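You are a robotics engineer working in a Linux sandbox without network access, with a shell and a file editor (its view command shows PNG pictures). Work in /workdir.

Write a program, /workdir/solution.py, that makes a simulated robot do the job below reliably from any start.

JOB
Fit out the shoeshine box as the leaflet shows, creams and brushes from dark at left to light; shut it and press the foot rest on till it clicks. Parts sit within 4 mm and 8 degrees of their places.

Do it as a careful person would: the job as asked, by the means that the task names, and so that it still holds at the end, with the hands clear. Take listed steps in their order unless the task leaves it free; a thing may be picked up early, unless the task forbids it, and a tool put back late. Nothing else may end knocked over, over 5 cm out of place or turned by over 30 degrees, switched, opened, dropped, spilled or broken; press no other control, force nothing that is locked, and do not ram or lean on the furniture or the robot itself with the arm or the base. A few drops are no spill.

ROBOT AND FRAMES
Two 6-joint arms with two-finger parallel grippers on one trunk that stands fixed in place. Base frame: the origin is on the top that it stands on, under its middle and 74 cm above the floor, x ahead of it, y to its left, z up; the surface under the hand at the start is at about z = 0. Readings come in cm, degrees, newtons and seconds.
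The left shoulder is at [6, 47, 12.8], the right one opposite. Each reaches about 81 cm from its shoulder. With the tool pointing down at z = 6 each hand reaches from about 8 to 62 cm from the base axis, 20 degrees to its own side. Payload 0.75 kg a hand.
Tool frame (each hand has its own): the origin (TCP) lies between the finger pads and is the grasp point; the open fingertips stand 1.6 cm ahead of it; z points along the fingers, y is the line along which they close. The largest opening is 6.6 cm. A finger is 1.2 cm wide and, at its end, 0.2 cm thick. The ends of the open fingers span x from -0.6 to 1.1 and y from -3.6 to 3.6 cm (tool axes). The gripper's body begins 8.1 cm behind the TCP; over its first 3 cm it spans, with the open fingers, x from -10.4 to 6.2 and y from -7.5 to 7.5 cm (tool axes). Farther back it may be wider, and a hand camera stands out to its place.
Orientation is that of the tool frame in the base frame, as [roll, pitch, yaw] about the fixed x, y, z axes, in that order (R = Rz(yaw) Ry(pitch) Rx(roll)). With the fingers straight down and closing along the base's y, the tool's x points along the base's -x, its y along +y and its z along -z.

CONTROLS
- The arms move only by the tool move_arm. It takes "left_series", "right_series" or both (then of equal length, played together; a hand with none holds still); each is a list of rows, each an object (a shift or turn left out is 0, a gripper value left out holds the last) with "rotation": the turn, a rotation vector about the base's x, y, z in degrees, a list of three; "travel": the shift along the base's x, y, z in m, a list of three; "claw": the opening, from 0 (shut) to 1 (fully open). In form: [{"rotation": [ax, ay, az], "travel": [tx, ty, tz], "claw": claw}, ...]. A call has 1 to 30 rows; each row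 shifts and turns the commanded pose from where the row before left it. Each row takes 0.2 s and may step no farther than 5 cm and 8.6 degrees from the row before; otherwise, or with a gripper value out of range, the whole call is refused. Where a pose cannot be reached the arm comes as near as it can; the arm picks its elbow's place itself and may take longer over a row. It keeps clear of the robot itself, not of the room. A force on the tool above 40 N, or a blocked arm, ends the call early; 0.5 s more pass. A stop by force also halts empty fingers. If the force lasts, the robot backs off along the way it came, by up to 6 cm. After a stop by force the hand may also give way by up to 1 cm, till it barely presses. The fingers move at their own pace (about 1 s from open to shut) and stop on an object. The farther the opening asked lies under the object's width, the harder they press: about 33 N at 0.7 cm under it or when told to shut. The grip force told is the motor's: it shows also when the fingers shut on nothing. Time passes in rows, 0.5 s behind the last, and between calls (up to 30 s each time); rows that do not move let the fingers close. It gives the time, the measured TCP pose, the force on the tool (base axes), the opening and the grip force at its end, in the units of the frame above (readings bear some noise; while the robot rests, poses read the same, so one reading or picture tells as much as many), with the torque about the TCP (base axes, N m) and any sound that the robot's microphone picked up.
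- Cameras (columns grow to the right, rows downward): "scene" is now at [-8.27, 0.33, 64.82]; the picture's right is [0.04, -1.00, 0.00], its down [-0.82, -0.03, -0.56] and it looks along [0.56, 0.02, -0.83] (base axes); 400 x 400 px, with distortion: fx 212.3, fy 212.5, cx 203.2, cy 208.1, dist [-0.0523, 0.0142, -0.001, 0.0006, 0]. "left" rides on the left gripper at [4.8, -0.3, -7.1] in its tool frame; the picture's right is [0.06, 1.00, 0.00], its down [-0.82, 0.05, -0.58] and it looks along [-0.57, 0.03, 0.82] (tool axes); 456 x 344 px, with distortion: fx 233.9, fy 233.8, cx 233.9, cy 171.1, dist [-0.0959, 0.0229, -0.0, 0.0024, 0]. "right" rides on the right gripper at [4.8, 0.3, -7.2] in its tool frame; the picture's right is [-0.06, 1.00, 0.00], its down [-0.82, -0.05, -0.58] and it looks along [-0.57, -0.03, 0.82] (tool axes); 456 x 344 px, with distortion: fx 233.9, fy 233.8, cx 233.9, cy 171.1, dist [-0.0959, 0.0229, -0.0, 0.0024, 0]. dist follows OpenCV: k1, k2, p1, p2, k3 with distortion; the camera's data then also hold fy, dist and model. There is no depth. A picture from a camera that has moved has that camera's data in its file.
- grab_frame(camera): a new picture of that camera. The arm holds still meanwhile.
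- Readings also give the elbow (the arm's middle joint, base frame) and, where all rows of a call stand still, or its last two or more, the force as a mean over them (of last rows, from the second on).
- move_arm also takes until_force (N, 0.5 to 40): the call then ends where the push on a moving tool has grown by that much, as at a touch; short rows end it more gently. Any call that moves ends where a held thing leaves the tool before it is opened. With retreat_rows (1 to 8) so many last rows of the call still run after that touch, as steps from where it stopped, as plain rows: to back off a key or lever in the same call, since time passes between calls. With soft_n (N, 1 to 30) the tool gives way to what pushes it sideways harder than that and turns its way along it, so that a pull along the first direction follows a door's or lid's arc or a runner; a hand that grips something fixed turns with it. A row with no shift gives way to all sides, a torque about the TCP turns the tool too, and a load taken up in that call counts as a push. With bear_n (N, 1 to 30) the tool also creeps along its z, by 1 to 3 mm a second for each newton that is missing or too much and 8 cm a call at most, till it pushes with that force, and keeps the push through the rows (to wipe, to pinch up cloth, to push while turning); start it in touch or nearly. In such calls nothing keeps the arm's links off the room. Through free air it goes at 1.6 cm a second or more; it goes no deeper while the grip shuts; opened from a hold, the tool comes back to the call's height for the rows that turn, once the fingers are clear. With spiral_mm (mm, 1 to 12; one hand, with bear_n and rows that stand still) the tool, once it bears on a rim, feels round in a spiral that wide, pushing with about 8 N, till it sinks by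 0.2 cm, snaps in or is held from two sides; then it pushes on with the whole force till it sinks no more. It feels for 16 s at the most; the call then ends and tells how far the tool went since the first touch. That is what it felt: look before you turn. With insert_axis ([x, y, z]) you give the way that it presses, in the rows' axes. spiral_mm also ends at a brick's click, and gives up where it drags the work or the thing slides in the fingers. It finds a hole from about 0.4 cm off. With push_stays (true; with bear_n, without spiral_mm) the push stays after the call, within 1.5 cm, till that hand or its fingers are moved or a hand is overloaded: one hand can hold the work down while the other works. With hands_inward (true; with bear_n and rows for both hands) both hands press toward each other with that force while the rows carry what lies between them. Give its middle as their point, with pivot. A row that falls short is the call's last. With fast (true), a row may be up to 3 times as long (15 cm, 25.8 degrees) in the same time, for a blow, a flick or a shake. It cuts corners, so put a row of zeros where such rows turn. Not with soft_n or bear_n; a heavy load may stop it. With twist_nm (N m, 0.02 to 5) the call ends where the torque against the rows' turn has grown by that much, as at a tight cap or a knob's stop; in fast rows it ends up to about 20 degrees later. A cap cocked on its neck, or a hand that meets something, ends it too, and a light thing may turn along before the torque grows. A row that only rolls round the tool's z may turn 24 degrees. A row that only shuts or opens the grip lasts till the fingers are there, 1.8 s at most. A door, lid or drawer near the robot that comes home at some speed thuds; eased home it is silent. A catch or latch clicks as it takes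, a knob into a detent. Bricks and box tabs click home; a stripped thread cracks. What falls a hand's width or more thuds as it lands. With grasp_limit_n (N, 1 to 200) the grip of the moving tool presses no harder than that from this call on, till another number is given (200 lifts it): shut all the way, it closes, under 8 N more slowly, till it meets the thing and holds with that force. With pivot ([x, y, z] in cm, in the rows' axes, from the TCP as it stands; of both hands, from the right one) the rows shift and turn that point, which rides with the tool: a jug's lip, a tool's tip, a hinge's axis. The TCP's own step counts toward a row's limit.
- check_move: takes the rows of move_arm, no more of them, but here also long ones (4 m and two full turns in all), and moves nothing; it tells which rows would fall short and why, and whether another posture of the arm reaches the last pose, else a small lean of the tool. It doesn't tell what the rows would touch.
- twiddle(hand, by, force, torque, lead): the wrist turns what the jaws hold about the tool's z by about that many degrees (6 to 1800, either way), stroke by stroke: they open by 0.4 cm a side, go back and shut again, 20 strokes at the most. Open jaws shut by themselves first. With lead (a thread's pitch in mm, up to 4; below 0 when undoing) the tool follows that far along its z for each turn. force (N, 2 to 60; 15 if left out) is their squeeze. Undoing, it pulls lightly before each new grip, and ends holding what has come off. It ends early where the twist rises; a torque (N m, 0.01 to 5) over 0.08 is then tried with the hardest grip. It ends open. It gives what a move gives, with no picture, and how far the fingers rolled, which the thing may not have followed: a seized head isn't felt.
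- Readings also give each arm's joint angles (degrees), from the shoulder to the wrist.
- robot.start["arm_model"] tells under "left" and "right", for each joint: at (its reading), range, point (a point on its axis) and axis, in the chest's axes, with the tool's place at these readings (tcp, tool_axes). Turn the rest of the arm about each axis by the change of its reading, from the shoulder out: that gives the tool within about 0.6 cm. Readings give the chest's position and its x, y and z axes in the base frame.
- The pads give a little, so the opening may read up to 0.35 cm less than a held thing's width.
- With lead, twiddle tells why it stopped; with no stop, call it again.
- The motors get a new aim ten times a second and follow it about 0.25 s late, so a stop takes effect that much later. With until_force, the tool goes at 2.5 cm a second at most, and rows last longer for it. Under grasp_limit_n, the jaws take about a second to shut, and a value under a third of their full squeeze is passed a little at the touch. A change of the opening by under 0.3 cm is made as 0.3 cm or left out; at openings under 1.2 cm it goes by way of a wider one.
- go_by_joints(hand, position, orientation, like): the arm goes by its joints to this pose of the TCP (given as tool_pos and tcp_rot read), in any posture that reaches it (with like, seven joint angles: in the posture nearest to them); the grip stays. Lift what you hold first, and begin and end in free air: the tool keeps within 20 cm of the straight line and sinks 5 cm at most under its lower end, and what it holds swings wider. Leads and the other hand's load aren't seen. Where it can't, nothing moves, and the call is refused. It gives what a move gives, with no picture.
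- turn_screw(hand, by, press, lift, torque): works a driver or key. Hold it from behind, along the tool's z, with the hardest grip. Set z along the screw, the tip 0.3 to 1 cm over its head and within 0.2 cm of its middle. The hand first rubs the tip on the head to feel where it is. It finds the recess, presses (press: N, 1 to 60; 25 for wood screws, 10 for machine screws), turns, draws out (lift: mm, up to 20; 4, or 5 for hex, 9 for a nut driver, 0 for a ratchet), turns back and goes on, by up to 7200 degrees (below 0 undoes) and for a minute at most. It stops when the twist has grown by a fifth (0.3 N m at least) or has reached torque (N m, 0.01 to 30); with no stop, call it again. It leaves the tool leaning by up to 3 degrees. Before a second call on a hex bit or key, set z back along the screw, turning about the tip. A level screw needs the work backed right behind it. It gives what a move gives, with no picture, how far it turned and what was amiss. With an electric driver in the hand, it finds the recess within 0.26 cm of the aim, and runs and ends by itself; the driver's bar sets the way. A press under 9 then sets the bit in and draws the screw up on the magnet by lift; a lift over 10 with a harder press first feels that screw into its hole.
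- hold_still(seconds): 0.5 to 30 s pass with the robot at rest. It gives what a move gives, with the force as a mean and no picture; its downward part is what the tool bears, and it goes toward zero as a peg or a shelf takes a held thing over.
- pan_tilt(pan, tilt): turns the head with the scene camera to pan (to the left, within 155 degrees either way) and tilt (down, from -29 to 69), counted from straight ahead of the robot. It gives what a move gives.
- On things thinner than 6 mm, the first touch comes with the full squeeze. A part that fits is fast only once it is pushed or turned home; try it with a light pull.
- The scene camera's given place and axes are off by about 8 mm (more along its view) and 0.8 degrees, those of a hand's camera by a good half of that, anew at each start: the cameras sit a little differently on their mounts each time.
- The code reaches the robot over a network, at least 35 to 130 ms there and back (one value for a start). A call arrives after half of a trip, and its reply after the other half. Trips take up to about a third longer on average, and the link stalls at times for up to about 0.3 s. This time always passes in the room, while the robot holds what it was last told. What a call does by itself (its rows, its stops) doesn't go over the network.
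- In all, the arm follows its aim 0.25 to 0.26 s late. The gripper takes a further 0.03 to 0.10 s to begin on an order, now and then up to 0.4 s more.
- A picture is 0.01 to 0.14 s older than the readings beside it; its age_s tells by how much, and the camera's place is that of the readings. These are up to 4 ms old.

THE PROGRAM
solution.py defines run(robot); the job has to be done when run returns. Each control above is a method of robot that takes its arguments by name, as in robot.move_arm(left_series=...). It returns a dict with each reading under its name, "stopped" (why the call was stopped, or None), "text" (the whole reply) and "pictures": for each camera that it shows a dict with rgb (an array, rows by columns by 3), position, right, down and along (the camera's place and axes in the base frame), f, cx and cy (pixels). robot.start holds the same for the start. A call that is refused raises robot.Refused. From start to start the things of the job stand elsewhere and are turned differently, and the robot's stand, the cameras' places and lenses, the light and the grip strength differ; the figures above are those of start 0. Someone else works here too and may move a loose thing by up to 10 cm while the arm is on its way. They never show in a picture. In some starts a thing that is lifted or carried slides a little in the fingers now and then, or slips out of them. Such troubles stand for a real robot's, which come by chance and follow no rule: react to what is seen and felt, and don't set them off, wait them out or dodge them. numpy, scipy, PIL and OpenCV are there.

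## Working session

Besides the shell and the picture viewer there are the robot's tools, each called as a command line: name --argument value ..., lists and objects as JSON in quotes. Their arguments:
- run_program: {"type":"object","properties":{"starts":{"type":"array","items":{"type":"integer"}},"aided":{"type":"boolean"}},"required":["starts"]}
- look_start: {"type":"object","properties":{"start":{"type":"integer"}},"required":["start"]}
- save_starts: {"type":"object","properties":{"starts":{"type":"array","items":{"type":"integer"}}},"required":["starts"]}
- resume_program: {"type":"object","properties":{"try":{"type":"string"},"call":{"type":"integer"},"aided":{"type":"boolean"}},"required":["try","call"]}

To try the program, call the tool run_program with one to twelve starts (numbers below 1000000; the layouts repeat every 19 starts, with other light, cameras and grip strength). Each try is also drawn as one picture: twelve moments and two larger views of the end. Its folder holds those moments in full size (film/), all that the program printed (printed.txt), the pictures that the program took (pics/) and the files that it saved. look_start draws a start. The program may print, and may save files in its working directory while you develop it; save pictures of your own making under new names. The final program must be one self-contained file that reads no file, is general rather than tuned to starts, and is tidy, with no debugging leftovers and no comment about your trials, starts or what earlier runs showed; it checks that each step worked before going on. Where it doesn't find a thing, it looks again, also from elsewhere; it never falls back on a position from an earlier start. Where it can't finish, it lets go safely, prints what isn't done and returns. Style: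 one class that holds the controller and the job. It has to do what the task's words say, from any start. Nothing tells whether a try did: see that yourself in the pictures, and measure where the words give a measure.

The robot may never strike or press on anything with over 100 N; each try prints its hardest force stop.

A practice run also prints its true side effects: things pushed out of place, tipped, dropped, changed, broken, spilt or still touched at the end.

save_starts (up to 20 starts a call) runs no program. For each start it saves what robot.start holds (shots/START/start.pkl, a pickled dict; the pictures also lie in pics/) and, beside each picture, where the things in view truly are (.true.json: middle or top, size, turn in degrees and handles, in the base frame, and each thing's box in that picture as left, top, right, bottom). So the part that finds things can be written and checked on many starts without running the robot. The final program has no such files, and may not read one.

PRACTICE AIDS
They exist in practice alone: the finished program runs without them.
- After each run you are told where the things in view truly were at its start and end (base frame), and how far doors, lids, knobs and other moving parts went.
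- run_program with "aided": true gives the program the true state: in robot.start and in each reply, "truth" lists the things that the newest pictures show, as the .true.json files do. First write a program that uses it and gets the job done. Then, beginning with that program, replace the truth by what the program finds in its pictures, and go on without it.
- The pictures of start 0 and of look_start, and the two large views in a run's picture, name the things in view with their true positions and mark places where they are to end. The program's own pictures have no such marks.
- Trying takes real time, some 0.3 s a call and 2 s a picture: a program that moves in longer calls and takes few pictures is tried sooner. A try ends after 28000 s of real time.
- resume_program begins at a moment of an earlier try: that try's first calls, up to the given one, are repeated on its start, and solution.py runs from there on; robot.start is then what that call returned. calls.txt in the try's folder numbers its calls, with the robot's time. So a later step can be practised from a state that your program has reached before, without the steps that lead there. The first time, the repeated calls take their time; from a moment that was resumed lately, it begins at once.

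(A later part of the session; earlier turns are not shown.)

```bash
cd /workdir && cat src/h_skill.py
```

```text
    # -------------------------------------------------------------- planning

    def seat_of(self, step):
        _, support, place = STEPS[step]
        return self.place_of(self.thing(support)) @ place

    def rise_for(self, step):
        """How high over its seat a part is clear of the box."""
        kind, _, place = STEPS[step]
        return 9.6 - place[2, 3] if place[2, 3] < 1 else HANDLING[kind].gate + 2.2

    def lift_for(self, thing):
        """How far a part is lifted straight up: out of its stand, or out of the box."""
        box, T = self.thing("box"), self.place_of(thing)
        inside = (np.abs(apply(inv(self.place_of(box)) @ T, thing.body.centre)[0]) < box.body.half)[:2].all()
        return max(3.2, 10.5 - apply(T, thing.body.corners)[:, 2].min()) if inside else 3.2

    def whim(self, shape_of):
        """Random extra costs, so that a step that went wrong is tried in another way."""
        return self.random.uniform(0, 0.4 * self.setbacks, np.shape(shape_of))

    def placing(self, arm, thing, step, grips, widths):
        return placing_cost(arm, thing.kind, self.seat_of(step), self.rise_for(step), grips, widths,
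                            self.solids(thing))

    def way_costs(self, thing, step, starts):
        """For each arm and grasp: the cost of starting with it and getting the part to its seat."""
        table, copies = grasps(thing.kind), len(HANDLING[thing.kind].turns)
        latest = [self.placing(arm, thing, step, table.poses, table.widths)[0] + table.costs for arm in self.arms]
        totals = starts + np.tile(latest, copies)
        for passes in range(1, 4):
            if totals.min() < starts.min() + passes * HANDOVER_COST + 0.5:
                break
            latest = [relay_cost(thing.kind, costs) for costs in latest[::-1]]
            totals = np.minimum(totals, starts + np.tile(latest, copies))
        return totals + self.whim(totals)

    def plan_pick(self, thing, step):
        """The arm and the grasp with which a part gets to its seat most easily."""
        table, T = all_grasps(thing.kind), self.place_of(thing)
        costs, tools = zip(*(picking_cost(arm, T @ table.poses, table.widths, self.solids(thing), self.lift_for(thing))
                             for arm in self.arms))
        totals = self.way_costs(thing, step, np.array(costs))
        side, k = np.unravel_index(totals.argmin(), totals.shape)
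        return SimpleNamespace(cost=totals.min(), thing=thing, arm=self.arms[side], grip=table.poses[k],
                               width=table.widths[k], tool=inv(T) @ tools[side][k])

    def plan_handover(self, thing, step):
        """Where the other hand takes over the held part, and with which grasp."""
        table, giver, grip = all_grasps(thing.kind), thing.parent, inv(thing.local)
        sharing = sharing_cost(grip, giver.width, table.poses, table.widths)
        costs = self.way_costs(thing, step, np.array([sharing + (np.inf if arm is giver else 0)
                                                      for arm in self.arms])).min(0)
        places = apply(self.place_of(self.thing("box")), np.array(spots((-6, 1), (-8, 0, 8), (17, 22))))
        best = SimpleNamespace(cost=np.inf)
        for k in varied(table.poses, costs, 20):
            if costs[k] + 0.7 < best.cost:
                extra, part = meeting(giver, grip, giver.other, table.poses[k], places, self.solids(thing))
                if costs[k] + extra < best.cost:
                    best = SimpleNamespace(cost=costs[k] + extra, part=part, thing=thing, arm=giver.other,
                                           grip=table.poses[k], tool=table.poses[k], width=table.widths[k])
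        return best

    # ---------------------------------------------------------------- skills

    def take_hold(self, plan):
        """Bring the fingers around a part, shut them, and make sure that they hold it."""
        arm, thing = plan.arm, plan.thing

        def aim(back):
            return backed(self.place_of(thing) @ plan.tool, back)

        self.set_opening(arm, self.opening_for(aim(0), plan.width, self.obstacles(arm, thing)))
        self.travel(arm, solve(arm, aim(STANDOFF)))
        if not self.is_arm(thing.parent):
            self.look(self.head)
        for back in (STANDOFF / 2, 0):
            self.loosen(thing, lying(thing.body, self.place_of(thing), (0.1, 0.1, 0.03, 0.3, 0.3, 0.8)))
            self.look(arm.eye, thing)
            self.check_scene()
            self.glide(arm, aim(back))
        flat = np.ptp(apply(self.place_of(thing), thing.body.corners)[:, 2]) < 1 and thing.parent is None
        for _ in range(3):
            error = (apply(aim(0), PINCH) - apply(arm.pose, PINCH))[0]
            if norm(error) > 0.15:
                self.nudge(arm, 0.8 * error)
        if flat:
            self.nudge(arm, -0.6 * Z)
        held = inv(arm.pose) @ self.place_of(thing)
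        self.set_opening(arm, 0)
        if not max(plan.width - 0.5, 0.12) < arm.width < plan.width + 0.4:
            self.set_opening(arm, min(plan.width + 1, WIDEST))
            thing.sure = thing.parent is not None
            raise RuntimeError(f"the fingers missed the {thing.kind}")
        return held

    def attach(self, plan, held):
        """The pads have centred the part and turned it square to them."""
        arm, thing = plan.arm, plan.thing
        pinch, closing = apply(held @ plan.grip, PINCH)[0], (held @ plan.grip)[:3, 1]
        square = motion(np.r_[0, 0, 0, np.degrees(np.cross(closing, Y))])
        thing.local = shifted(square @ shifted(held, -pinch), pinch * (1, 0, 1))
        self.reset(thing, arm, thing.local, in_hand(thing, (0.12, 0.05, 0.12, 1.5, 2, 1.2)))
        arm.held, arm.grip_width, self.clicked = thing, arm.width, False

    def pick_up(self, step):
        """Take the handiest of the loose parts that a step can use."""
        kind = STEPS[step][0]
        plans = [self.plan_pick(t, step) for t in self.things if t.kind == kind and t.step is None]
        plan = min(plans, key=lambda each: each.cost)
        if np.isinf(plan.cost):
            plan.thing.sure = plan.thing.parent is not None
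            raise RuntimeError(f"no way to get the {kind} to its place")
        lift = self.lift_for(plan.thing)
        self.park(plan.arm.other)
        self.attach(plan, self.take_hold(plan))
        self.glide(plan.arm, shifted(plan.arm.pose, lift * Z))
        self.look(plan.arm.eye, plan.thing)
        return plan.thing

    def carry(self, arm, target):
        """Bring the held part to a pose; it may slide in the fingers on the way."""
        self.travel(arm, solve(arm, target @ inv(arm.held.local)))
        self.loosen(arm.held, in_hand(arm.held, (0.2, 0.02, 0.2, 0.7, 2.5, 0.7)))

    def hand_over(self, thing, step):
        giver, plan = thing.parent, self.plan_handover(thing, step)
        if np.isinf(plan.cost):
            self.set_down(giver)
            raise RuntimeError(f"no way to hand over the {thing.kind}")
        self.park(plan.arm)
        self.carry(giver, plan.part)
        self.look(giver.eye, thing)
        self.attach(plan, self.take_hold(plan))
        giver.held = None
        self.set_opening(giver, max(giver.width + 1.3, 1.5))
        self.glide(giver, backed(giver.pose, STANDOFF))
        self.look(giver.eye, thing)
        self.park(giver)

    def set_down(self, arm):
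        """Put the held part on a free patch of the board."""
        thing, count, board = arm.held, 4000, self.place_of(self.thing("board"))
        places = apply(board, self.random.uniform((-11, -37, 0.2), (11, 37, 1.5), (count, 3))) + BOARD_TOP * Z
        parts = pose(turn(2, self.random.uniform(0, 360, count))) @ self.random.choice(rests_of(thing.kind), count)
        parts = shifted(parts, places)
        tools, obstacles = parts @ inv(thing.local), self.solids(thing)
        costs = (strain(clearance(obstacles[2:], parts, outline(thing.body, 40), 4), 0.7, 4)
                 + reach_cost(arm, [tools, shifted(tools, 6 * Z)], arm.width + 1, obstacles, (0.1, 0.8))
                 + 3 * places[:, 2] - parts[:, 2, 2])
        if np.isinf(costs.min()):
            raise RuntimeError(f"no room to set down the {thing.kind}")
        self.park(arm.other)
        self.carry(arm, shifted(parts[costs.argmin()], 6 * Z))
        self.glide(arm, tools[costs.argmin()])
        arm.held = None
        self.forget(thing)
        self.set_opening(arm, min(arm.width + 1.3, WIDEST))
        self.glide(arm, shifted(arm.pose, 6 * Z))

    def watch_from(self, arm, thing, seat, heights):
        """Put the free hand where its camera tells most about a part on its way down."""
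        parts = [seat @ at(z=height) for height in heights]
        hands = [(body, T @ inv(thing.local)) for T in parts
                 for body in (fingers_shape(round(arm.other.width + 1, 1)), link_shape(PALM))]
        obstacles = self.obstacles(arm) + hands + [(thing.body, T) for T in parts]
        tools = viewpoints(arm.eye.local, apply(parts[0], thing.body.centre * 0.5)[0],
                           norm(thing.body.half) * 0.6 + np.array([13, 17, 22]), (25, 40, 55, 68))
        cost = reach_cost(arm, [tools.reshape(-1, 4, 4)], WIDEST, obstacles, (2.5, 4.5)).reshape(tools.shape[:2])
        cost += 0.002 * norm(solve(arm, tools) - arm.angles) + self.whim(cost)
        tools, cost = tools[np.arange(len(cost)), cost.argmin(1)], cost.min(1)
        scene, best = self.bodies(thing) + hands[:2], (np.inf, None)
        slopes = np.vstack([adjoint(at(*-corner))[:3] for corner in foot_corners(thing.body)])
        known = np.linalg.inv(in_hand(thing, (0.3, 0.1, 0.3, 1.5, 3, 1.5)))
        for k in varied(tools, cost, 30, 5):
            W = inv(tools[k] @ arm.eye.local)
            others = [(body, W @ T) for body, T in scene] + [(fingers_shape(WIDEST), inv(arm.eye.local))]
            edges = trace(arm.lens, thing.body, W @ parts[0], others)
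            doubt = np.linalg.inv(known + (edges.jacobian.T * np.minimum(edges.length * 0.02, 0.2)) @ edges.jacobian)
            best = min(best, (cost[k] + 15 * np.sqrt(np.trace(slopes @ doubt @ slopes.T) / 4), k))
        if best[1] is not None:
            self.set_opening(arm, WIDEST)
            self.travel(arm, solve(arm, tools[best[1]]))

    def look_with_both(self, arm, thing):
        self.look(arm.other.eye, thing)
        quality = thing.quality
        self.look(arm.eye, thing)
        thing.quality = thing.quality or quality

    def jostle(self, thing):
        """A held part has touched its seat: it may have turned in the fingers and shoved the box."""
        self.loosen(thing, in_hand(thing, (0.05, 0.02, 0.05, 0.5, 2, 0.5)))
        self.loosen(self.thing("box"), spread((0.15, 0.15, 0, 0, 0, 0.6)))

    def heights(self, thing, step):
        """How high over its seat the corners of a part's foot are."""
        return apply(inv(self.seat_of(step)) @ self.place_of(thing), foot_corners(thing.body))[:, 2]

    def aim(self, thing, step, release, height):
        """The tool pose that holds a part at a height over its seat."""
        return self.seat_of(step) @ shifted(release, (height - release[2, 3]) * Z) @ inv(thing.local)

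    def release_for(self, thing, step):
        """The pose, on its seat, in which the hand can let go of a part as it holds it, or None."""
        arm = thing.parent
        cost, release = self.placing(arm, thing, step, inv(thing.local)[None], np.array([arm.width + 0.1]))
        return release[0] if np.isfinite(cost[0]) else None

    def deliver(self, thing, step):
        """Get a held part onto its seat, by way of the other hand if need be."""
        for _ in range(7):
            release = self.release_for(thing, step)
            if release is None:
                self.hand_over(thing, step)
            elif self.line_up(thing, step, release):
                (self.work_in if HANDLING[thing.kind].gate else self.lower)(thing, step, release)
                return self.let_go(thing, step, release)
        self.set_down(thing.parent)
        raise RuntimeError(f"no good hold on the {thing.kind}")

    def line_up(self, thing, step, release):
        """Bring a part over its seat under both cameras; False if it has slid too far in the fingers."""
        arm, rules, rise, drop = thing.parent, HANDLING[thing.kind], self.rise_for(step), release[2, 3]
        entry = min((release @ at(yaw=side * rules.askew) for side in (-1, 1)),
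                    key=lambda T: posture_cost(solve(arm, self.aim(thing, step, T, rise))))
        planned = thing.local
        self.park(arm.other)
        self.carry(arm, self.aim(thing, step, entry, rise) @ thing.local)
        self.watch_from(arm.other, thing, self.seat_of(step) @ shifted(release, -drop * Z),
                        (max(rules.gate, drop) + 1, drop, rise))
        self.look_with_both(arm, thing)
        self.check_scene()
        if norm(twist(thing.local @ inv(planned)) / (0.5, 0.5, 0.5, 4, 4, 4)) > 1:
            cost = reach_cost(arm, [self.aim(thing, step, release, height)[None] for height in (drop, rise)],
                              arm.width + 0.3, self.solids(thing), (-0.05, 0.6))
            if np.isinf(cost[0]):
                return False
        if rules.askew or norm(twist(inv(arm.pose) @ self.aim(thing, step, entry, rise)) / (1, 1, 1, 5, 5, 5)) > 1:
            self.glide(arm, self.aim(thing, step, entry, rise - 0.5))
        if rules.askew:
            self.glide(arm, self.aim(thing, step, entry, rules.gate + 1.3))
        return True

    def lower(self, thing, step, release):
        """Lower a part that has room around its seat."""
        arm, drop = thing.parent, release[2, 3]
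        for height in (4, 1.3):
            self.glide(arm, self.aim(thing, step, release, drop + height))
            self.look_with_both(arm, thing)
        for _ in range(4):
            error = (self.aim(thing, step, release, drop) - arm.pose)[:3, 3]
            if error[2] < -0.2:
                self.nudge(arm, error * (0.7, 0.7, 0.9))

    def work_in(self, thing, step, release):
        """Get a part into its groove or hole; further tries aim a little to the side."""
        for attempt in range(4):
            aside = turn(2, self.random.uniform(0, 360)) @ X * 0.06 * attempt
            if self.feel_in(thing, step, shifted(release, aside)):
                return
        self.glide(thing.parent, self.aim(thing, step, release, self.rise_for(step)))
        raise RuntimeError(f"the {thing.kind} does not go in")

    def feel_in(self, thing, step, release):
        """Wiggle a part down under a light push; tells whether it went in."""
        arm, gate, drop = thing.parent, HANDLING[thing.kind].gate, release[2, 3]
        self.glide(arm, self.aim(thing, step, release, gate + 1.7))
        self.look_with_both(arm, thing)
        self.glide(arm, self.aim(thing, step, release, gate + 1.1))
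        self.nudge(arm, (self.aim(thing, step, release, gate + 0.6) - arm.pose)[:3, 3] * 0.7)
        push, stalls, inside = 0.0, 0, False
        while stalls < (2 if inside else 5) and not (inside and self.heights(thing, step).mean() < drop + 0.35):
            before = self.heights(thing, step).mean()
            depth = min(PUSH, max(before - drop, 0) + (0.2 if inside else 0.8))
            self.wiggle(arm, self.aim(thing, step, release, before - depth + push))
            progress = before - self.heights(thing, step).mean()
            push, stalls = max(depth - progress, 0), stalls + (progress < 0.3)
            if self.heights(thing, step).max() < gate + 0.35 and not inside:
                self.jostle(thing)
                self.look_with_both(arm, thing)
                inside = self.heights(thing, step).max() < max(gate - 0.65, 0.25)
        if push > 0.3:
            self.nudge(arm, push * Z)
        self.jostle(thing)
        return inside

    def let_go(self, thing, step, release):
        """Open the fingers and lift them clear; the part is expected to sink onto its seat."""
        arm, (_, support, place) = thing.parent, STEPS[step]
        clear = self.aim(thing, step, release, self.rise_for(step))
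        local = inv(self.seat_of(step)) @ self.place_of(thing)
        if HANDLING[thing.kind].gate:
            local = shifted(release, -release[:3, 3])
        seated = place @ at(*local[:2, 3], 0, np.degrees(np.arctan2(local[1, 0], local[0, 0])))
        opening = self.opening_for(arm.pose, arm.width + 0.1, self.solids(thing))
        arm.held, thing.step = None, step
        self.reset(thing, self.thing(support), seated, spread((0.15, 0.15, 0.4, 1.5, 1.5, 1.5)))
        self.set_opening(arm, opening)
        self.glide(arm, shifted(arm.pose, (clear - arm.pose)[2, 3] * Z))
        self.look_with_both(arm, thing)

    def press(self, thing, spot, depth):
        """Push straight down on a spot of a thing with shut fingertips, till it clicks or by some depth."""
        leans = turn(2, np.arange(0, 360, 20))[:, None] @ turn(1, 180 - np.arange(0, 50, 7))
        leans = (leans.reshape(-1, 1, 3, 3) @ turn(2, np.arange(0, 360, 30))).reshape(-1, 3, 3)
        tools = pose(leans, apply(self.place_of(thing), spot)[0]) @ at(*-TIP)
        costs = np.array([reach_cost(arm, [shifted(tools, h * Z) for h in (0.8, 4)], 1, self.solids(thing), (0.1, 1))
                          + posture_cost(solve(arm, shifted(tools, -depth * Z))) for arm in self.arms])
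        costs += 0.05 * angle_between(leans[:, :, 2], -Z) + self.whim(costs)
        if np.isinf(costs.min()):
            raise RuntimeError(f"no way to press on the {thing.kind}")
        side, k = np.unravel_index(costs.argmin(), costs.shape)
        arm, tool = self.arms[side], inv(self.place_of(thing)) @ tools[k]
        self.draw_back(arm)
        self.park(arm.other)
        self.set_opening(arm, 2)
        self.travel(arm, solve(arm, shifted(self.place_of(thing) @ tool, 4 * Z)))
        self.look(arm.eye, thing)
        self.set_opening(arm, 0)
        for height in (1.5, 0.5):
            self.glide(arm, shifted(self.place_of(thing) @ tool, height * Z))
        pushed = -0.5
        while pushed < depth and not self.clicked:
            self.nudge(arm, -0.5 * Z)
            pushed += 0.5
        self.nudge(arm, (pushed + 4) * Z)
        self.loosen(thing, spread((0.05, 0.05, 0.4, 1.5, 1.5, 0.5)))
        self.loosen(self.thing("box"), spread((0.15, 0.15, 0, 0, 0, 0.6)))

    # --------------------------------------------------------------- the job

    def misplacement(self, thing):
        """How far a part is off its seat, as a share of what is allowed."""
        rules = HANDLING[thing.kind]
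        T = inv(self.seat_of(thing.step)) @ self.place_of(thing)
        T = T @ rules.turns[np.argmax((T @ rules.turns)[:, 0, 0])]
        error = (apply(T, thing.body.centre)[0] - thing.body.centre) * (1, 1, 0.8)
        return max(norm(error) / (0.45 if rules.gate else 0.3), norm(twist(T)[3:] * (1, 1, len(rules.turns) < 3)) / 7)

    def sits_well(self, thing):
        """Whether a part is seen on its seat; if not at once, it is looked at from elsewhere."""
        sights = 0
        for attempt in range(3):
            sights += bool(thing.quality)
            if thing.quality and self.misplacement(thing) < 1:
                return True
            if attempt < 2:
                self.loosen(thing, spread((0.1, 0.1, 0.2, 1, 1, 1)))
                self.go_and_see(self.seat_of(thing.step)[:3, 3] + thing.body.centre, thing)
        if not sights:
            self.forget(thing)
            raise RuntimeError(f"the {thing.kind} is not on its seat")
        return self.misplacement(thing) < 1

    def see_home(self, thing):
        """Check a part that has been let go; press it down if it sticks, or if it has to click."""
        well = self.sits_well(thing)
        heights = self.heights(thing, thing.step)
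        if thing.kind == "foot rest" and heights.max() < 0.9:
            if not self.clicked:
                self.press(thing, np.array([0, 0, 2.1]), 5.5)
            if not self.clicked:
                raise RuntimeError("the foot rest has not clicked")
            well = True
        elif not well and heights.mean() > 0.3 and heights.max() < HANDLING[thing.kind].gate - 0.1:
            end = foot_corners(thing.body)[heights.argmax()] * (0, 0.5 * ("divider" in thing.kind), 0)
            self.press(thing, end + 2 * thing.body.centre * Z, heights.max() + 1.5)
            thing.quality = None
            well = self.sits_well(thing)
        if not well:
            thing.step = None
            raise RuntimeError(f"the {thing.kind} does not sit right")

    def do_step(self, step):
        thing = next((t for t in self.things if t.step == step), None)
        if thing is None:
            held = [arm.held for arm in self.arms if arm.held]
            thing = held[0] if held else self.pick_up(step)
            self.deliver(thing, step)
        self.see_home(thing)
        self.done.add(step)

    def recover(self):
        """Get the hands clear and find out where things are."""
        for arm in sorted(self.arms, key=lambda each: each.held is not None):
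            self.draw_back(arm)
        for arm in sorted(self.arms, key=lambda each: each.held is not None):
            self.park(arm)
        if not self.surveyed:
            return self.survey()
        for thing in self.things[1:]:
            self.loosen(thing, 0.1 * self.stray(thing))
        self.look(self.head)
        self.take_stock()

    def work(self):
        self.raise_arms()
        in_order = False
        while len(self.done) < len(STEPS):
            try:
                if not in_order or self.moved:
                    self.recover()
                in_order = False
                self.do_step(min(set(range(len(STEPS))) - self.done))
                in_order, self.setbacks = True, 0
            except (RuntimeError, self.robot.Refused) as trouble:
                print("Setback:", trouble)
                in_order, self.setbacks = False, self.setbacks + 1
                if self.setbacks > SETBACKS:
                    return

    def run(self):
        try:
            self.work()
            for arm in self.arms:
                if arm.held:
                    self.set_down(arm)
            for arm in self.arms:
                self.draw_back(arm)
            for arm in self.arms:
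                self.park(arm)
        except (RuntimeError, self.robot.Refused) as trouble:
            print("Stopped:", trouble)
        left = [kind for step, (kind, _, _) in enumerate(STEPS) if step not in self.done]
        print("Not in place: " + ", ".join(left) if left else "The shoeshine box is fitted out.")


def run(robot):
    ShoeshineJob(robot).run()
```

```bash
cd /workdir && cat src/f_job.py
```

```text
# ------------------------------------------------------------- the controller

PLAY = 0.7 * np.array([0.25, 0.85, 0.7, 0.2, 0.3, 0.25])  # how far friction holds each joint back
ARM_DOUBT = (1, 1, 1, 3, 3, 3, 1)  # the offsets of the six joints, and the sag
MOUNT_DOUBT = (0.28, 0.28, 0.4, 0.45, 0.45, 0.45)
HEAD_DOUBT = (0.6, 0.6, 0.9, 0.7, 0.7, 0.7)
PARKED = np.array([0, -5, 72, 0, 85, 0])
GAZES = ((0, 56), (0, 66), (0, 44), (30, 56), (-30, 56))
PUSH = 1.1  # how far the hand is commanded beyond a touch while it feels a part in
SETBACKS = 8  # for one step, before the job is given up


def sag(arm, q):
    """How hard the hand's weight pulls on each joint."""
    heights = links(arm, q[..., None, :] + 0.01 * np.eye(7, 6, -1))[2][..., 2, 3]
    return (heights[..., :1] - heights[..., 1:]) / 0.01


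def tool_reading(reply, name):
    rotation = Rotation.from_euler("xyz", reply[name + "_tcp_rot"], degrees=True)
    return pose(rotation.as_matrix(), reply[name + "_tool_pos"])


def foot_corners(body):
    return body.half * np.array([(1, 1, 0), (-1, 1, 0), (1, -1, 0), (-1, -1, 0)])


def outline(body, count=120):
    """Some points on a body's edges, as balls of no size."""
    points = body.samples[::max(1, len(body.samples) // count), 0]
    return np.c_[points, np.zeros(len(points))]


def in_hand(thing, doubt):
    """The covariance of a held part's pose from its doubt about the fingers' hold."""
    return spread(doubt, inv(thing.local) @ at(*PINCH))


class ShoeshineJob:
    """Keeps track of the scene, moves the arms and works through the leaflet's steps.

    Whatever goes wrong raises a RuntimeError; the hands then draw back, the scene is
    looked over again, and the step goes on from where things are."""

    def __init__(self, robot):
        self.robot, start = robot, robot.start
        self.random = np.random.default_rng(0)
        self.covariance, self.nodes, self.things = np.zeros((0, 0)), [], []
        self.done, self.setbacks, self.clicked = set(), 0, False
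        self.moved, self.last_seen, self.surveyed = None, None, False
        self.arms = [self.add_arm(name, start) for name in HANDS]
        self.arms[0].other, self.arms[1].other = self.arms[::-1]
        given = camera(start["pictures"]["scene"]).given
        self.head = self.add_node(None, given, spread(HEAD_DOUBT), name="scene", given=given)
        self.table = self.add_thing("table", SHAPES["table"], at(), np.zeros((6, 6)))

    # ------------------------------------------------------------ the filter

    def extend(self, covariance):
        size = len(self.covariance)
        self.covariance = block_diag(self.covariance, covariance)
        return slice(size, len(self.covariance))

    def add_node(self, parent, local, covariance, **fields):
        """A frame whose uncertain pose is given in its parent's frame."""
        node = SimpleNamespace(parent=parent, local=local, index=self.extend(covariance), **fields)
        self.nodes.append(node)
        return node

    def add_thing(self, kind, body, local, covariance):
        """A thing that was lost comes back as the same frame, so what sits on it comes along."""
        lost = [node for node in self.nodes if getattr(node, "kind", None) == kind and node.lost]
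        thing = lost[0] if lost else self.add_node(None, local, covariance, kind=kind)
        vars(thing).update(body=body, step=None, lost=False, sure=kind not in WANTED, misses=0, votes=0.0, quality=None)
        self.things.append(thing)
        return thing

    def forget(self, thing):
        """A thing is not where it was thought to be, and has to be found again."""
        self.last_seen = apply(self.place_of(thing), thing.body.centre)[0]
        self.things = [other for other in self.things if other is not thing]
        self.done.discard(thing.step)
        self.moved, thing.lost = thing.kind, True

    def thing(self, kind):
        for thing in self.things:
            if thing.kind == kind:
                return thing
        raise RuntimeError(f"the {kind} is not to be seen")

    def missing(self):
        return list(WANTED - Counter(thing.kind for thing in self.things))

    def add_arm(self, name, start):
        arm = arm_geometry(start["arm_model"][name], np.array(start["chest position"]))
        arm.name, arm.held, arm.width = name, None, start[name + "_gripper_width"]
        arm.index, arm.errors = self.extend(np.diag(np.square(ARM_DOUBT))), np.zeros(7)
        arm.reading = arm.command = solve(arm, tool_reading(start, name))
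        arm.lead, arm.side, arm.adrift = np.zeros(6), np.zeros(6), True
        arm.lens = camera(start["pictures"][name])
        arm.mount = inv(tool_reading(start, name)) @ arm.lens.given
        arm.eye = self.add_node(arm, arm.mount, spread(MOUNT_DOUBT), name=name)
        self.refresh(arm)
        return arm

    def offsets(self, arm, q):
        return arm.errors[:6] + arm.errors[6] * sag(arm, q)

    def refresh(self, arm):
        """Where the arm truly is, and how that depends on its errors."""
        arm.angles = arm.reading + self.offsets(arm, arm.reading)
        arm.upper_pose, arm.fore_pose, arm.pose = links(arm, arm.angles)
        moved = links(arm, arm.angles + 0.001 * np.eye(6))[2] @ inv(arm.pose)
        rates = np.array([twist(T) for T in moved]).T / 0.001
        arm.slopes = np.c_[rates, rates @ sag(arm, arm.reading)]

    def note(self, arm, tool):
        """Take in a new reading of the tool's pose; the offsets drift as the joints move."""
        reading = solve(arm, tool)
        drift = 0.12 ** 2 * min(norm(reading - arm.reading) / 60, 1) * np.array([0.3, 0.5, 0.5, 1, 1, 1, 0.1])
        self.covariance[arm.index, arm.index] += np.diag(drift)
        arm.reading = reading
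        self.refresh(arm)

    def is_arm(self, node):
        return any(node is arm for arm in self.arms)

    def place_of(self, node):
        if node is None:
            return at()
        return node.pose if self.is_arm(node) else self.place_of(node.parent) @ node.local

    def slopes(self, node):
        """How a frame moves, in the base frame, with the filter's errors."""
        if node is None:
            return np.zeros((6, len(self.covariance)))
        H = self.slopes(None if self.is_arm(node) else node.parent)
        H[:, node.index] = node.slopes if self.is_arm(node) else adjoint(self.place_of(node))
        return H

    def relative_slopes(self, node, other):
        return adjoint(inv(self.place_of(node))) @ (self.slopes(node) - self.slopes(other))

    def reset(self, thing, parent, local, covariance):
        thing.parent, thing.local = parent, local
        self.covariance[thing.index] = self.covariance[:, thing.index] = 0
        self.covariance[thing.index, thing.index] = covariance

    def loosen(self, thing, covariance):
        self.covariance[thing.index, thing.index] += covariance

    def update(self, H, root, u, information):
        """Learn from a fit of the motion root @ u, whose slopes are H."""
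        gain = self.covariance @ H.T @ np.linalg.inv(root).T
        self.covariance -= gain @ (np.eye(6) - np.linalg.inv(np.eye(6) + information)) @ gain.T
        change = gain @ u
        for node in self.nodes:
            node.local = node.local @ motion(change[node.index])
        for arm in self.arms:
            arm.errors = arm.errors + change[arm.index]
            self.refresh(arm)

    # ---------------------------------------------------------------- seeing

    def bodies(self, *without):
        return [(t.body, self.place_of(t)) for t in self.things if all(t is not w for w in without)]

    def arm_bodies(self, arm, grown=0.0):
        return [(fingers_shape(round(arm.width, 1), grown), arm.pose), (link_shape(PALM, 3 * grown), arm.pose),
                (link_shape(FOREARM, 6 * grown), arm.fore_pose),
                (link_shape(UPPER_ARM, 6 * grown), arm.upper_pose)]

    def scenery(self, eye, *without):
        """All that a camera may see, in its own frame."""
        items, W = self.bodies(*without), inv(self.place_of(eye))
        for arm in self.arms:
            items += self.arm_bodies(arm, 0.06)[:1] if arm.eye is eye else self.arm_bodies(arm, 0.25)
        return [(body, W @ T) for body, T in items]

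    def stray(self, thing):
        """The covariance of what may have happened to a thing unnoticed."""
        if self.is_arm(thing.parent):
            return in_hand(thing, (0.6, 0.05, 0.6, 2, 9, 2))
        doubt = (0.4, 0.4, 1.2, 4, 4, 4) if thing.parent else (0.9, 0.9, 0.02, 0.1, 0.1, 3)
        return lying(thing.body, self.place_of(thing), doubt)

    def measure(self, cam, eye, thing):
        """Fit a thing to a picture and learn from a good fit; its quality is None if little shows."""
        others, H = self.scenery(eye, thing), self.relative_slopes(thing, eye)
        T = inv(self.place_of(eye)) @ self.place_of(thing)
        blur = 0.012 + (0.003 if eye is self.head else 0.0012) * norm(apply(T, thing.body.centre)[0])
        noise = spread([blur] * 3 + [np.degrees(blur / norm(thing.body.half))] * 3, at(*thing.body.centre))
        covariance = H @ self.covariance @ H.T + noise
        fit = align(cam, thing.body, T, covariance, others)
        if fit and fit.amount > 10 and (fit.quality < 0.42 or fit.u @ fit.u > 22):
            wider = align(cam, thing.body, T, covariance + self.stray(thing), others)
            if wider and wider.quality > max(0.48, (fit.quality + 0.14) * (fit.u @ fit.u < 22)):
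                self.loosen(thing, self.stray(thing))
                fit = wider
        good = fit and fit.quality > 0.33 and fit.u @ fit.u < 25
        if good:
            self.update(H, fit.root, fit.u, fit.information)
        thing.quality = (fit.quality if good else 0.0) if fit and fit.amount > 8 else None

    def look(self, eye, last=None):
        """Take a picture and measure all things in it, the surest first."""
        cam = camera(self.robot.grab_frame(camera=eye.name)["pictures"][eye.name])
        if eye is self.head:
            eye.local, eye.given = cam.given @ inv(eye.given) @ eye.local, cam.given
        else:
            self.note(eye.parent, cam.given @ inv(eye.parent.mount))
        for thing in sorted(self.things[1:], key=lambda t: (t is last, t.kind != "box", -norm(t.body.half))):
            self.measure(cam, eye, thing)
        for thing in self.things[2:]:
            if thing.quality == 0 and thing.parent is None and thing.kind in WANTED:
                self.question(cam, eye, thing)
        return cam

    def question(self, cam, eye, thing):
        """A loose thing does not fit the picture: see whether it stands elsewhere or is gone."""
        view, T, others = self.place_of(eye), self.place_of(thing), self.scenery(eye, thing)
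        balance(cam, self.scenery(eye))
        here = evidence(cam, thing.body, inv(view) @ T, others)
        if here.pixels < 60 or here.share < 0.2:
            return

        def ground(points, margin):
            return np.where(norm(points[:, :2] - T[:2, 3]) < 14 + margin, 0, -np.inf)

        rests = shifted(T, -T[:3, 3] * (1, 1, 0))[None]
        fit = find(cam, view, surprises(cam, others), thing.body, rests, ground, others)
        if convincing(fit, thing.kind):
            old, new = (apply(place, thing.body.corners) for place in (T, fit.rest))
            if norm(old[:, None] - new).min(1).max() > 1.5:
                self.moved, thing.sure, thing.votes = thing.kind, False, 0.0
            self.adopt(eye, thing, fit)
        elif here.gain < -0.3:
            self.moved, thing.sure = thing.kind, False

    def adopt(self, eye, thing, fit):
        """Put a thing where a search has found it."""
        tilt = 0.08 if fit.rest[2, 2] > 0.999 else 2
        self.reset(thing, None, fit.rest, lying(thing.body, fit.rest, (4, 4, tilt / 4, tilt, tilt, 15)))
        H, slack = self.relative_slopes(thing, eye), 0.1 + 0.015 * norm(thing.body.half)
        root = np.linalg.cholesky(H @ self.covariance @ H.T + spread([slack] * 3 + [1.5] * 3, at(*thing.body.centre)))
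        error = twist(inv(fit.rest) @ self.place_of(eye) @ fit.pose)
        self.update(H, root, np.linalg.solve(root, error), 1e3 * np.eye(6))

    def ground(self, kinds):
        """A function for the height of the topmost of these things under points."""
        floors = [(t.body.solids[0], self.place_of(t)) for t in self.things if t.kind in kinds]

        def heights(points, margin):
            levels = np.full(len(points), -np.inf)
            for floor, T in floors:
                over = (np.abs(apply(inv(T), points) - floor.centre)[:, :2] < floor.half[:2] + margin).all(1)
                levels[over] = np.maximum(levels[over], T[2, 3] + floor.centre[2] + floor.half[2])
            return levels
        return heights

    def sought(self, kind):
        """The body, the attitudes and the ground with which a missing thing is searched for."""
        if kind in ("board", "leaflet") or kind == "box" and self.surveyed:
            return SHAPES[kind], at()[None], self.ground(["table"] + ["board"] * (kind == "box"))
        if self.surveyed:
            return SHAPES[kind], rests_of(kind), self.ground(("table", "board", "box", "lid"))
        body = shape(SHAPES[kind].solids + STANDS[kind].solids) if kind in STANDS else SHAPES[kind]
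        return body, at()[None], self.ground(["board"])

    def spot(self, cam, eye, kinds):
        """Search a picture for missing things; the best explanations are taken first."""
        while kinds := [kind for kind in kinds if kind in self.missing()]:
            view, others = self.place_of(eye), self.scenery(eye)
            balance(cam, others)
            surprise, wants = surprises(cam, others), {kind: self.sought(kind) for kind in kinds}
            fits = {kind: find(cam, view, surprise, *wants[kind], others) for kind in kinds}
            kinds = sorted((k for k in kinds if convincing(fits[k], k)), key=lambda k: -fits[k].score)
            for kind in kinds:
                body, fit = wants[kind][0], fits[kind]
                if kind == kinds[0] or evidence(cam, body, fit.pose, self.scenery(eye)).gain > 0.7 * fit.seen.gain:
                    self.adopt(eye, self.add_thing(kind, body, fit.rest, np.zeros((6, 6))), fit)

    def confirm(self, cam, eye, thing):
        """Judge a thing by a further picture, also the other way round."""
        view, others, T = self.place_of(eye), self.scenery(eye, thing), self.place_of(thing)
        fit = judge(cam, view, thing.body, T, others)
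        two_ways = thing.kind in ("box", "long divider", "foot rest") or T[2, 2] < 0.9
        turned = two_ways and judge(cam, view, thing.body, slid(thing.body, T, 180 * Z), others)
        if fit and turned:
            thing.votes += fit.score - turned.score
            if thing.votes < 0:
                thing.votes, fit = -thing.votes, turned
                self.adopt(eye, thing, fit)
        thing.sure = convincing(fit, thing.kind) and (not two_ways or thing.votes > 0.1 * fit.score)

    def check_mount(self, arm, cam):
        """The open fingers show where the camera sits on the hand."""
        H = -adjoint(inv(arm.pose)) @ (self.slopes(arm.eye) - self.slopes(arm))
        fit = align(cam, fingers_shape(round(arm.width, 2), sections=2), inv(arm.eye.local),
                    H @ self.covariance @ H.T + spread([0.02] * 3 + [0.1] * 3), [])
        if fit and fit.quality > 0.3:
            self.update(H, fit.root, fit.u, fit.information)

    def go_and_see(self, target, last=None):
        """Bring a free hand's camera high over a point and take a picture."""
        obstacles = self.bodies() + [(OVER_BOARD, self.place_of(self.thing("board")))]
        best = (np.inf, None, None)
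        for arm in (arm for arm in self.arms if not arm.held):
            tools = viewpoints(arm.eye.local, target, (23, 28), (10, 25, 40)).reshape(-1, 4, 4)
            costs = (reach_cost(arm, [tools], WIDEST, obstacles, (1.5, 4)) + self.random.uniform(0, 0.6, len(tools))
                     + 0.003 * norm(solve(arm, tools) - PARKED))
            best = min(best, (costs.min(), arm, tools[costs.argmin()]), key=lambda option: option[0])
        if best[1] is None:
            return self.look(self.head, last), self.head
        _, arm, tool = best
        self.park(arm.other)
        self.set_opening(arm, WIDEST)
        self.travel(arm, solve(arm, tool))
        return self.look(arm.eye, last), arm.eye

    def overview(self):
        """Find the large things with the head's camera, turning the head if need be."""
        large = ("board", "leaflet", "box", "lid")
        for thing in [thing for thing in self.things if thing.kind == "leaflet" and not thing.sure]:
            self.forget(thing)
        for pan, tilt in 2 * GAZES:
            if not set(large[:2]) & set(self.missing()):
                return
            self.robot.pan_tilt(pan=pan, tilt=tilt)
            cam = self.look(self.head)
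            for kind in large:
                if kind == "board" or "board" not in self.missing():
                    self.spot(cam, self.head, [kind])
            for thing in self.things[:0:-1]:
                self.measure(cam, self.head, thing)
                thing.sure |= thing.kind in large[:2]
        raise RuntimeError("the board or the leaflet is not to be seen")

    def search_points(self):
        """Where to look for missing things: near the last sight first, then all over the board."""
        board = self.place_of(self.thing("board"))[:3, 3]
        points = [board + (x, y, 2) for x, y in ((0, 27), (0, -24), (3, 0), (9, 22), (9, -8), (-8, 25), (-8, -5))]
        if self.last_seen is not None:
            near = self.last_seen * (1, 1, 0) + np.array([(0, 0, 2), (0, 10, 2), (0, -10, 2), (9, 0, 2), (-9, 0, 2)])
            points = [*near, *points, *(board + (x, y, 0) for x in (-20, 10) for y in (-42, -15, 15, 45))]
        return points

    def take_stock(self):
        """Look around until all things are found, and each is borne out by a second picture."""
        self.overview()
        points = self.search_points()
        for count in range(2 * len(points) + 12):
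            self.overview()
            unsure = [thing for thing in self.things if not thing.sure]
            if not unsure and not self.missing():
                self.moved = None
                return
            doubted = unsure[0] if unsure and (count >= 3 or self.surveyed or not self.missing()) else None
            target = apply(self.place_of(doubted), doubted.body.centre)[0] if doubted else points[0]
            points = points if doubted else points[1:] + points[:1]
            cam, eye = self.go_and_see(target)
            if eye.parent and not self.surveyed:
                self.check_mount(eye.parent, cam)
            self.spot(cam, eye, list(WANTED))
            for thing in unsure:
                self.confirm(cam, eye, thing)
            if doubted and not doubted.sure:
                doubted.misses += 1
                if doubted.misses > (2 if doubted.quality else 0):
                    self.forget(doubted)
                    self.spot(cam, eye, list(WANTED))
                    points = self.search_points() if self.surveyed else points
        raise RuntimeError("not found: " + ", ".join(self.missing() + [t.kind for t in self.things if not t.sure]))

    def survey(self):
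        """Find everything for the first time; from then on a stand is a thing of its own."""
        for arm in self.arms:
            self.check_mount(arm, arm.lens)
        self.take_stock()
        for thing in [thing for thing in self.things if thing.kind in STANDS]:
            thing.body = SHAPES[thing.kind]
            self.add_thing("stand", STANDS[thing.kind], thing.local, spread((0.15, 0.15, 0.02, 0.1, 0.1, 0.5)))
        self.surveyed = True

    def check_scene(self):
        if self.moved:
            raise RuntimeError(f"the {self.moved} has been moved")
```

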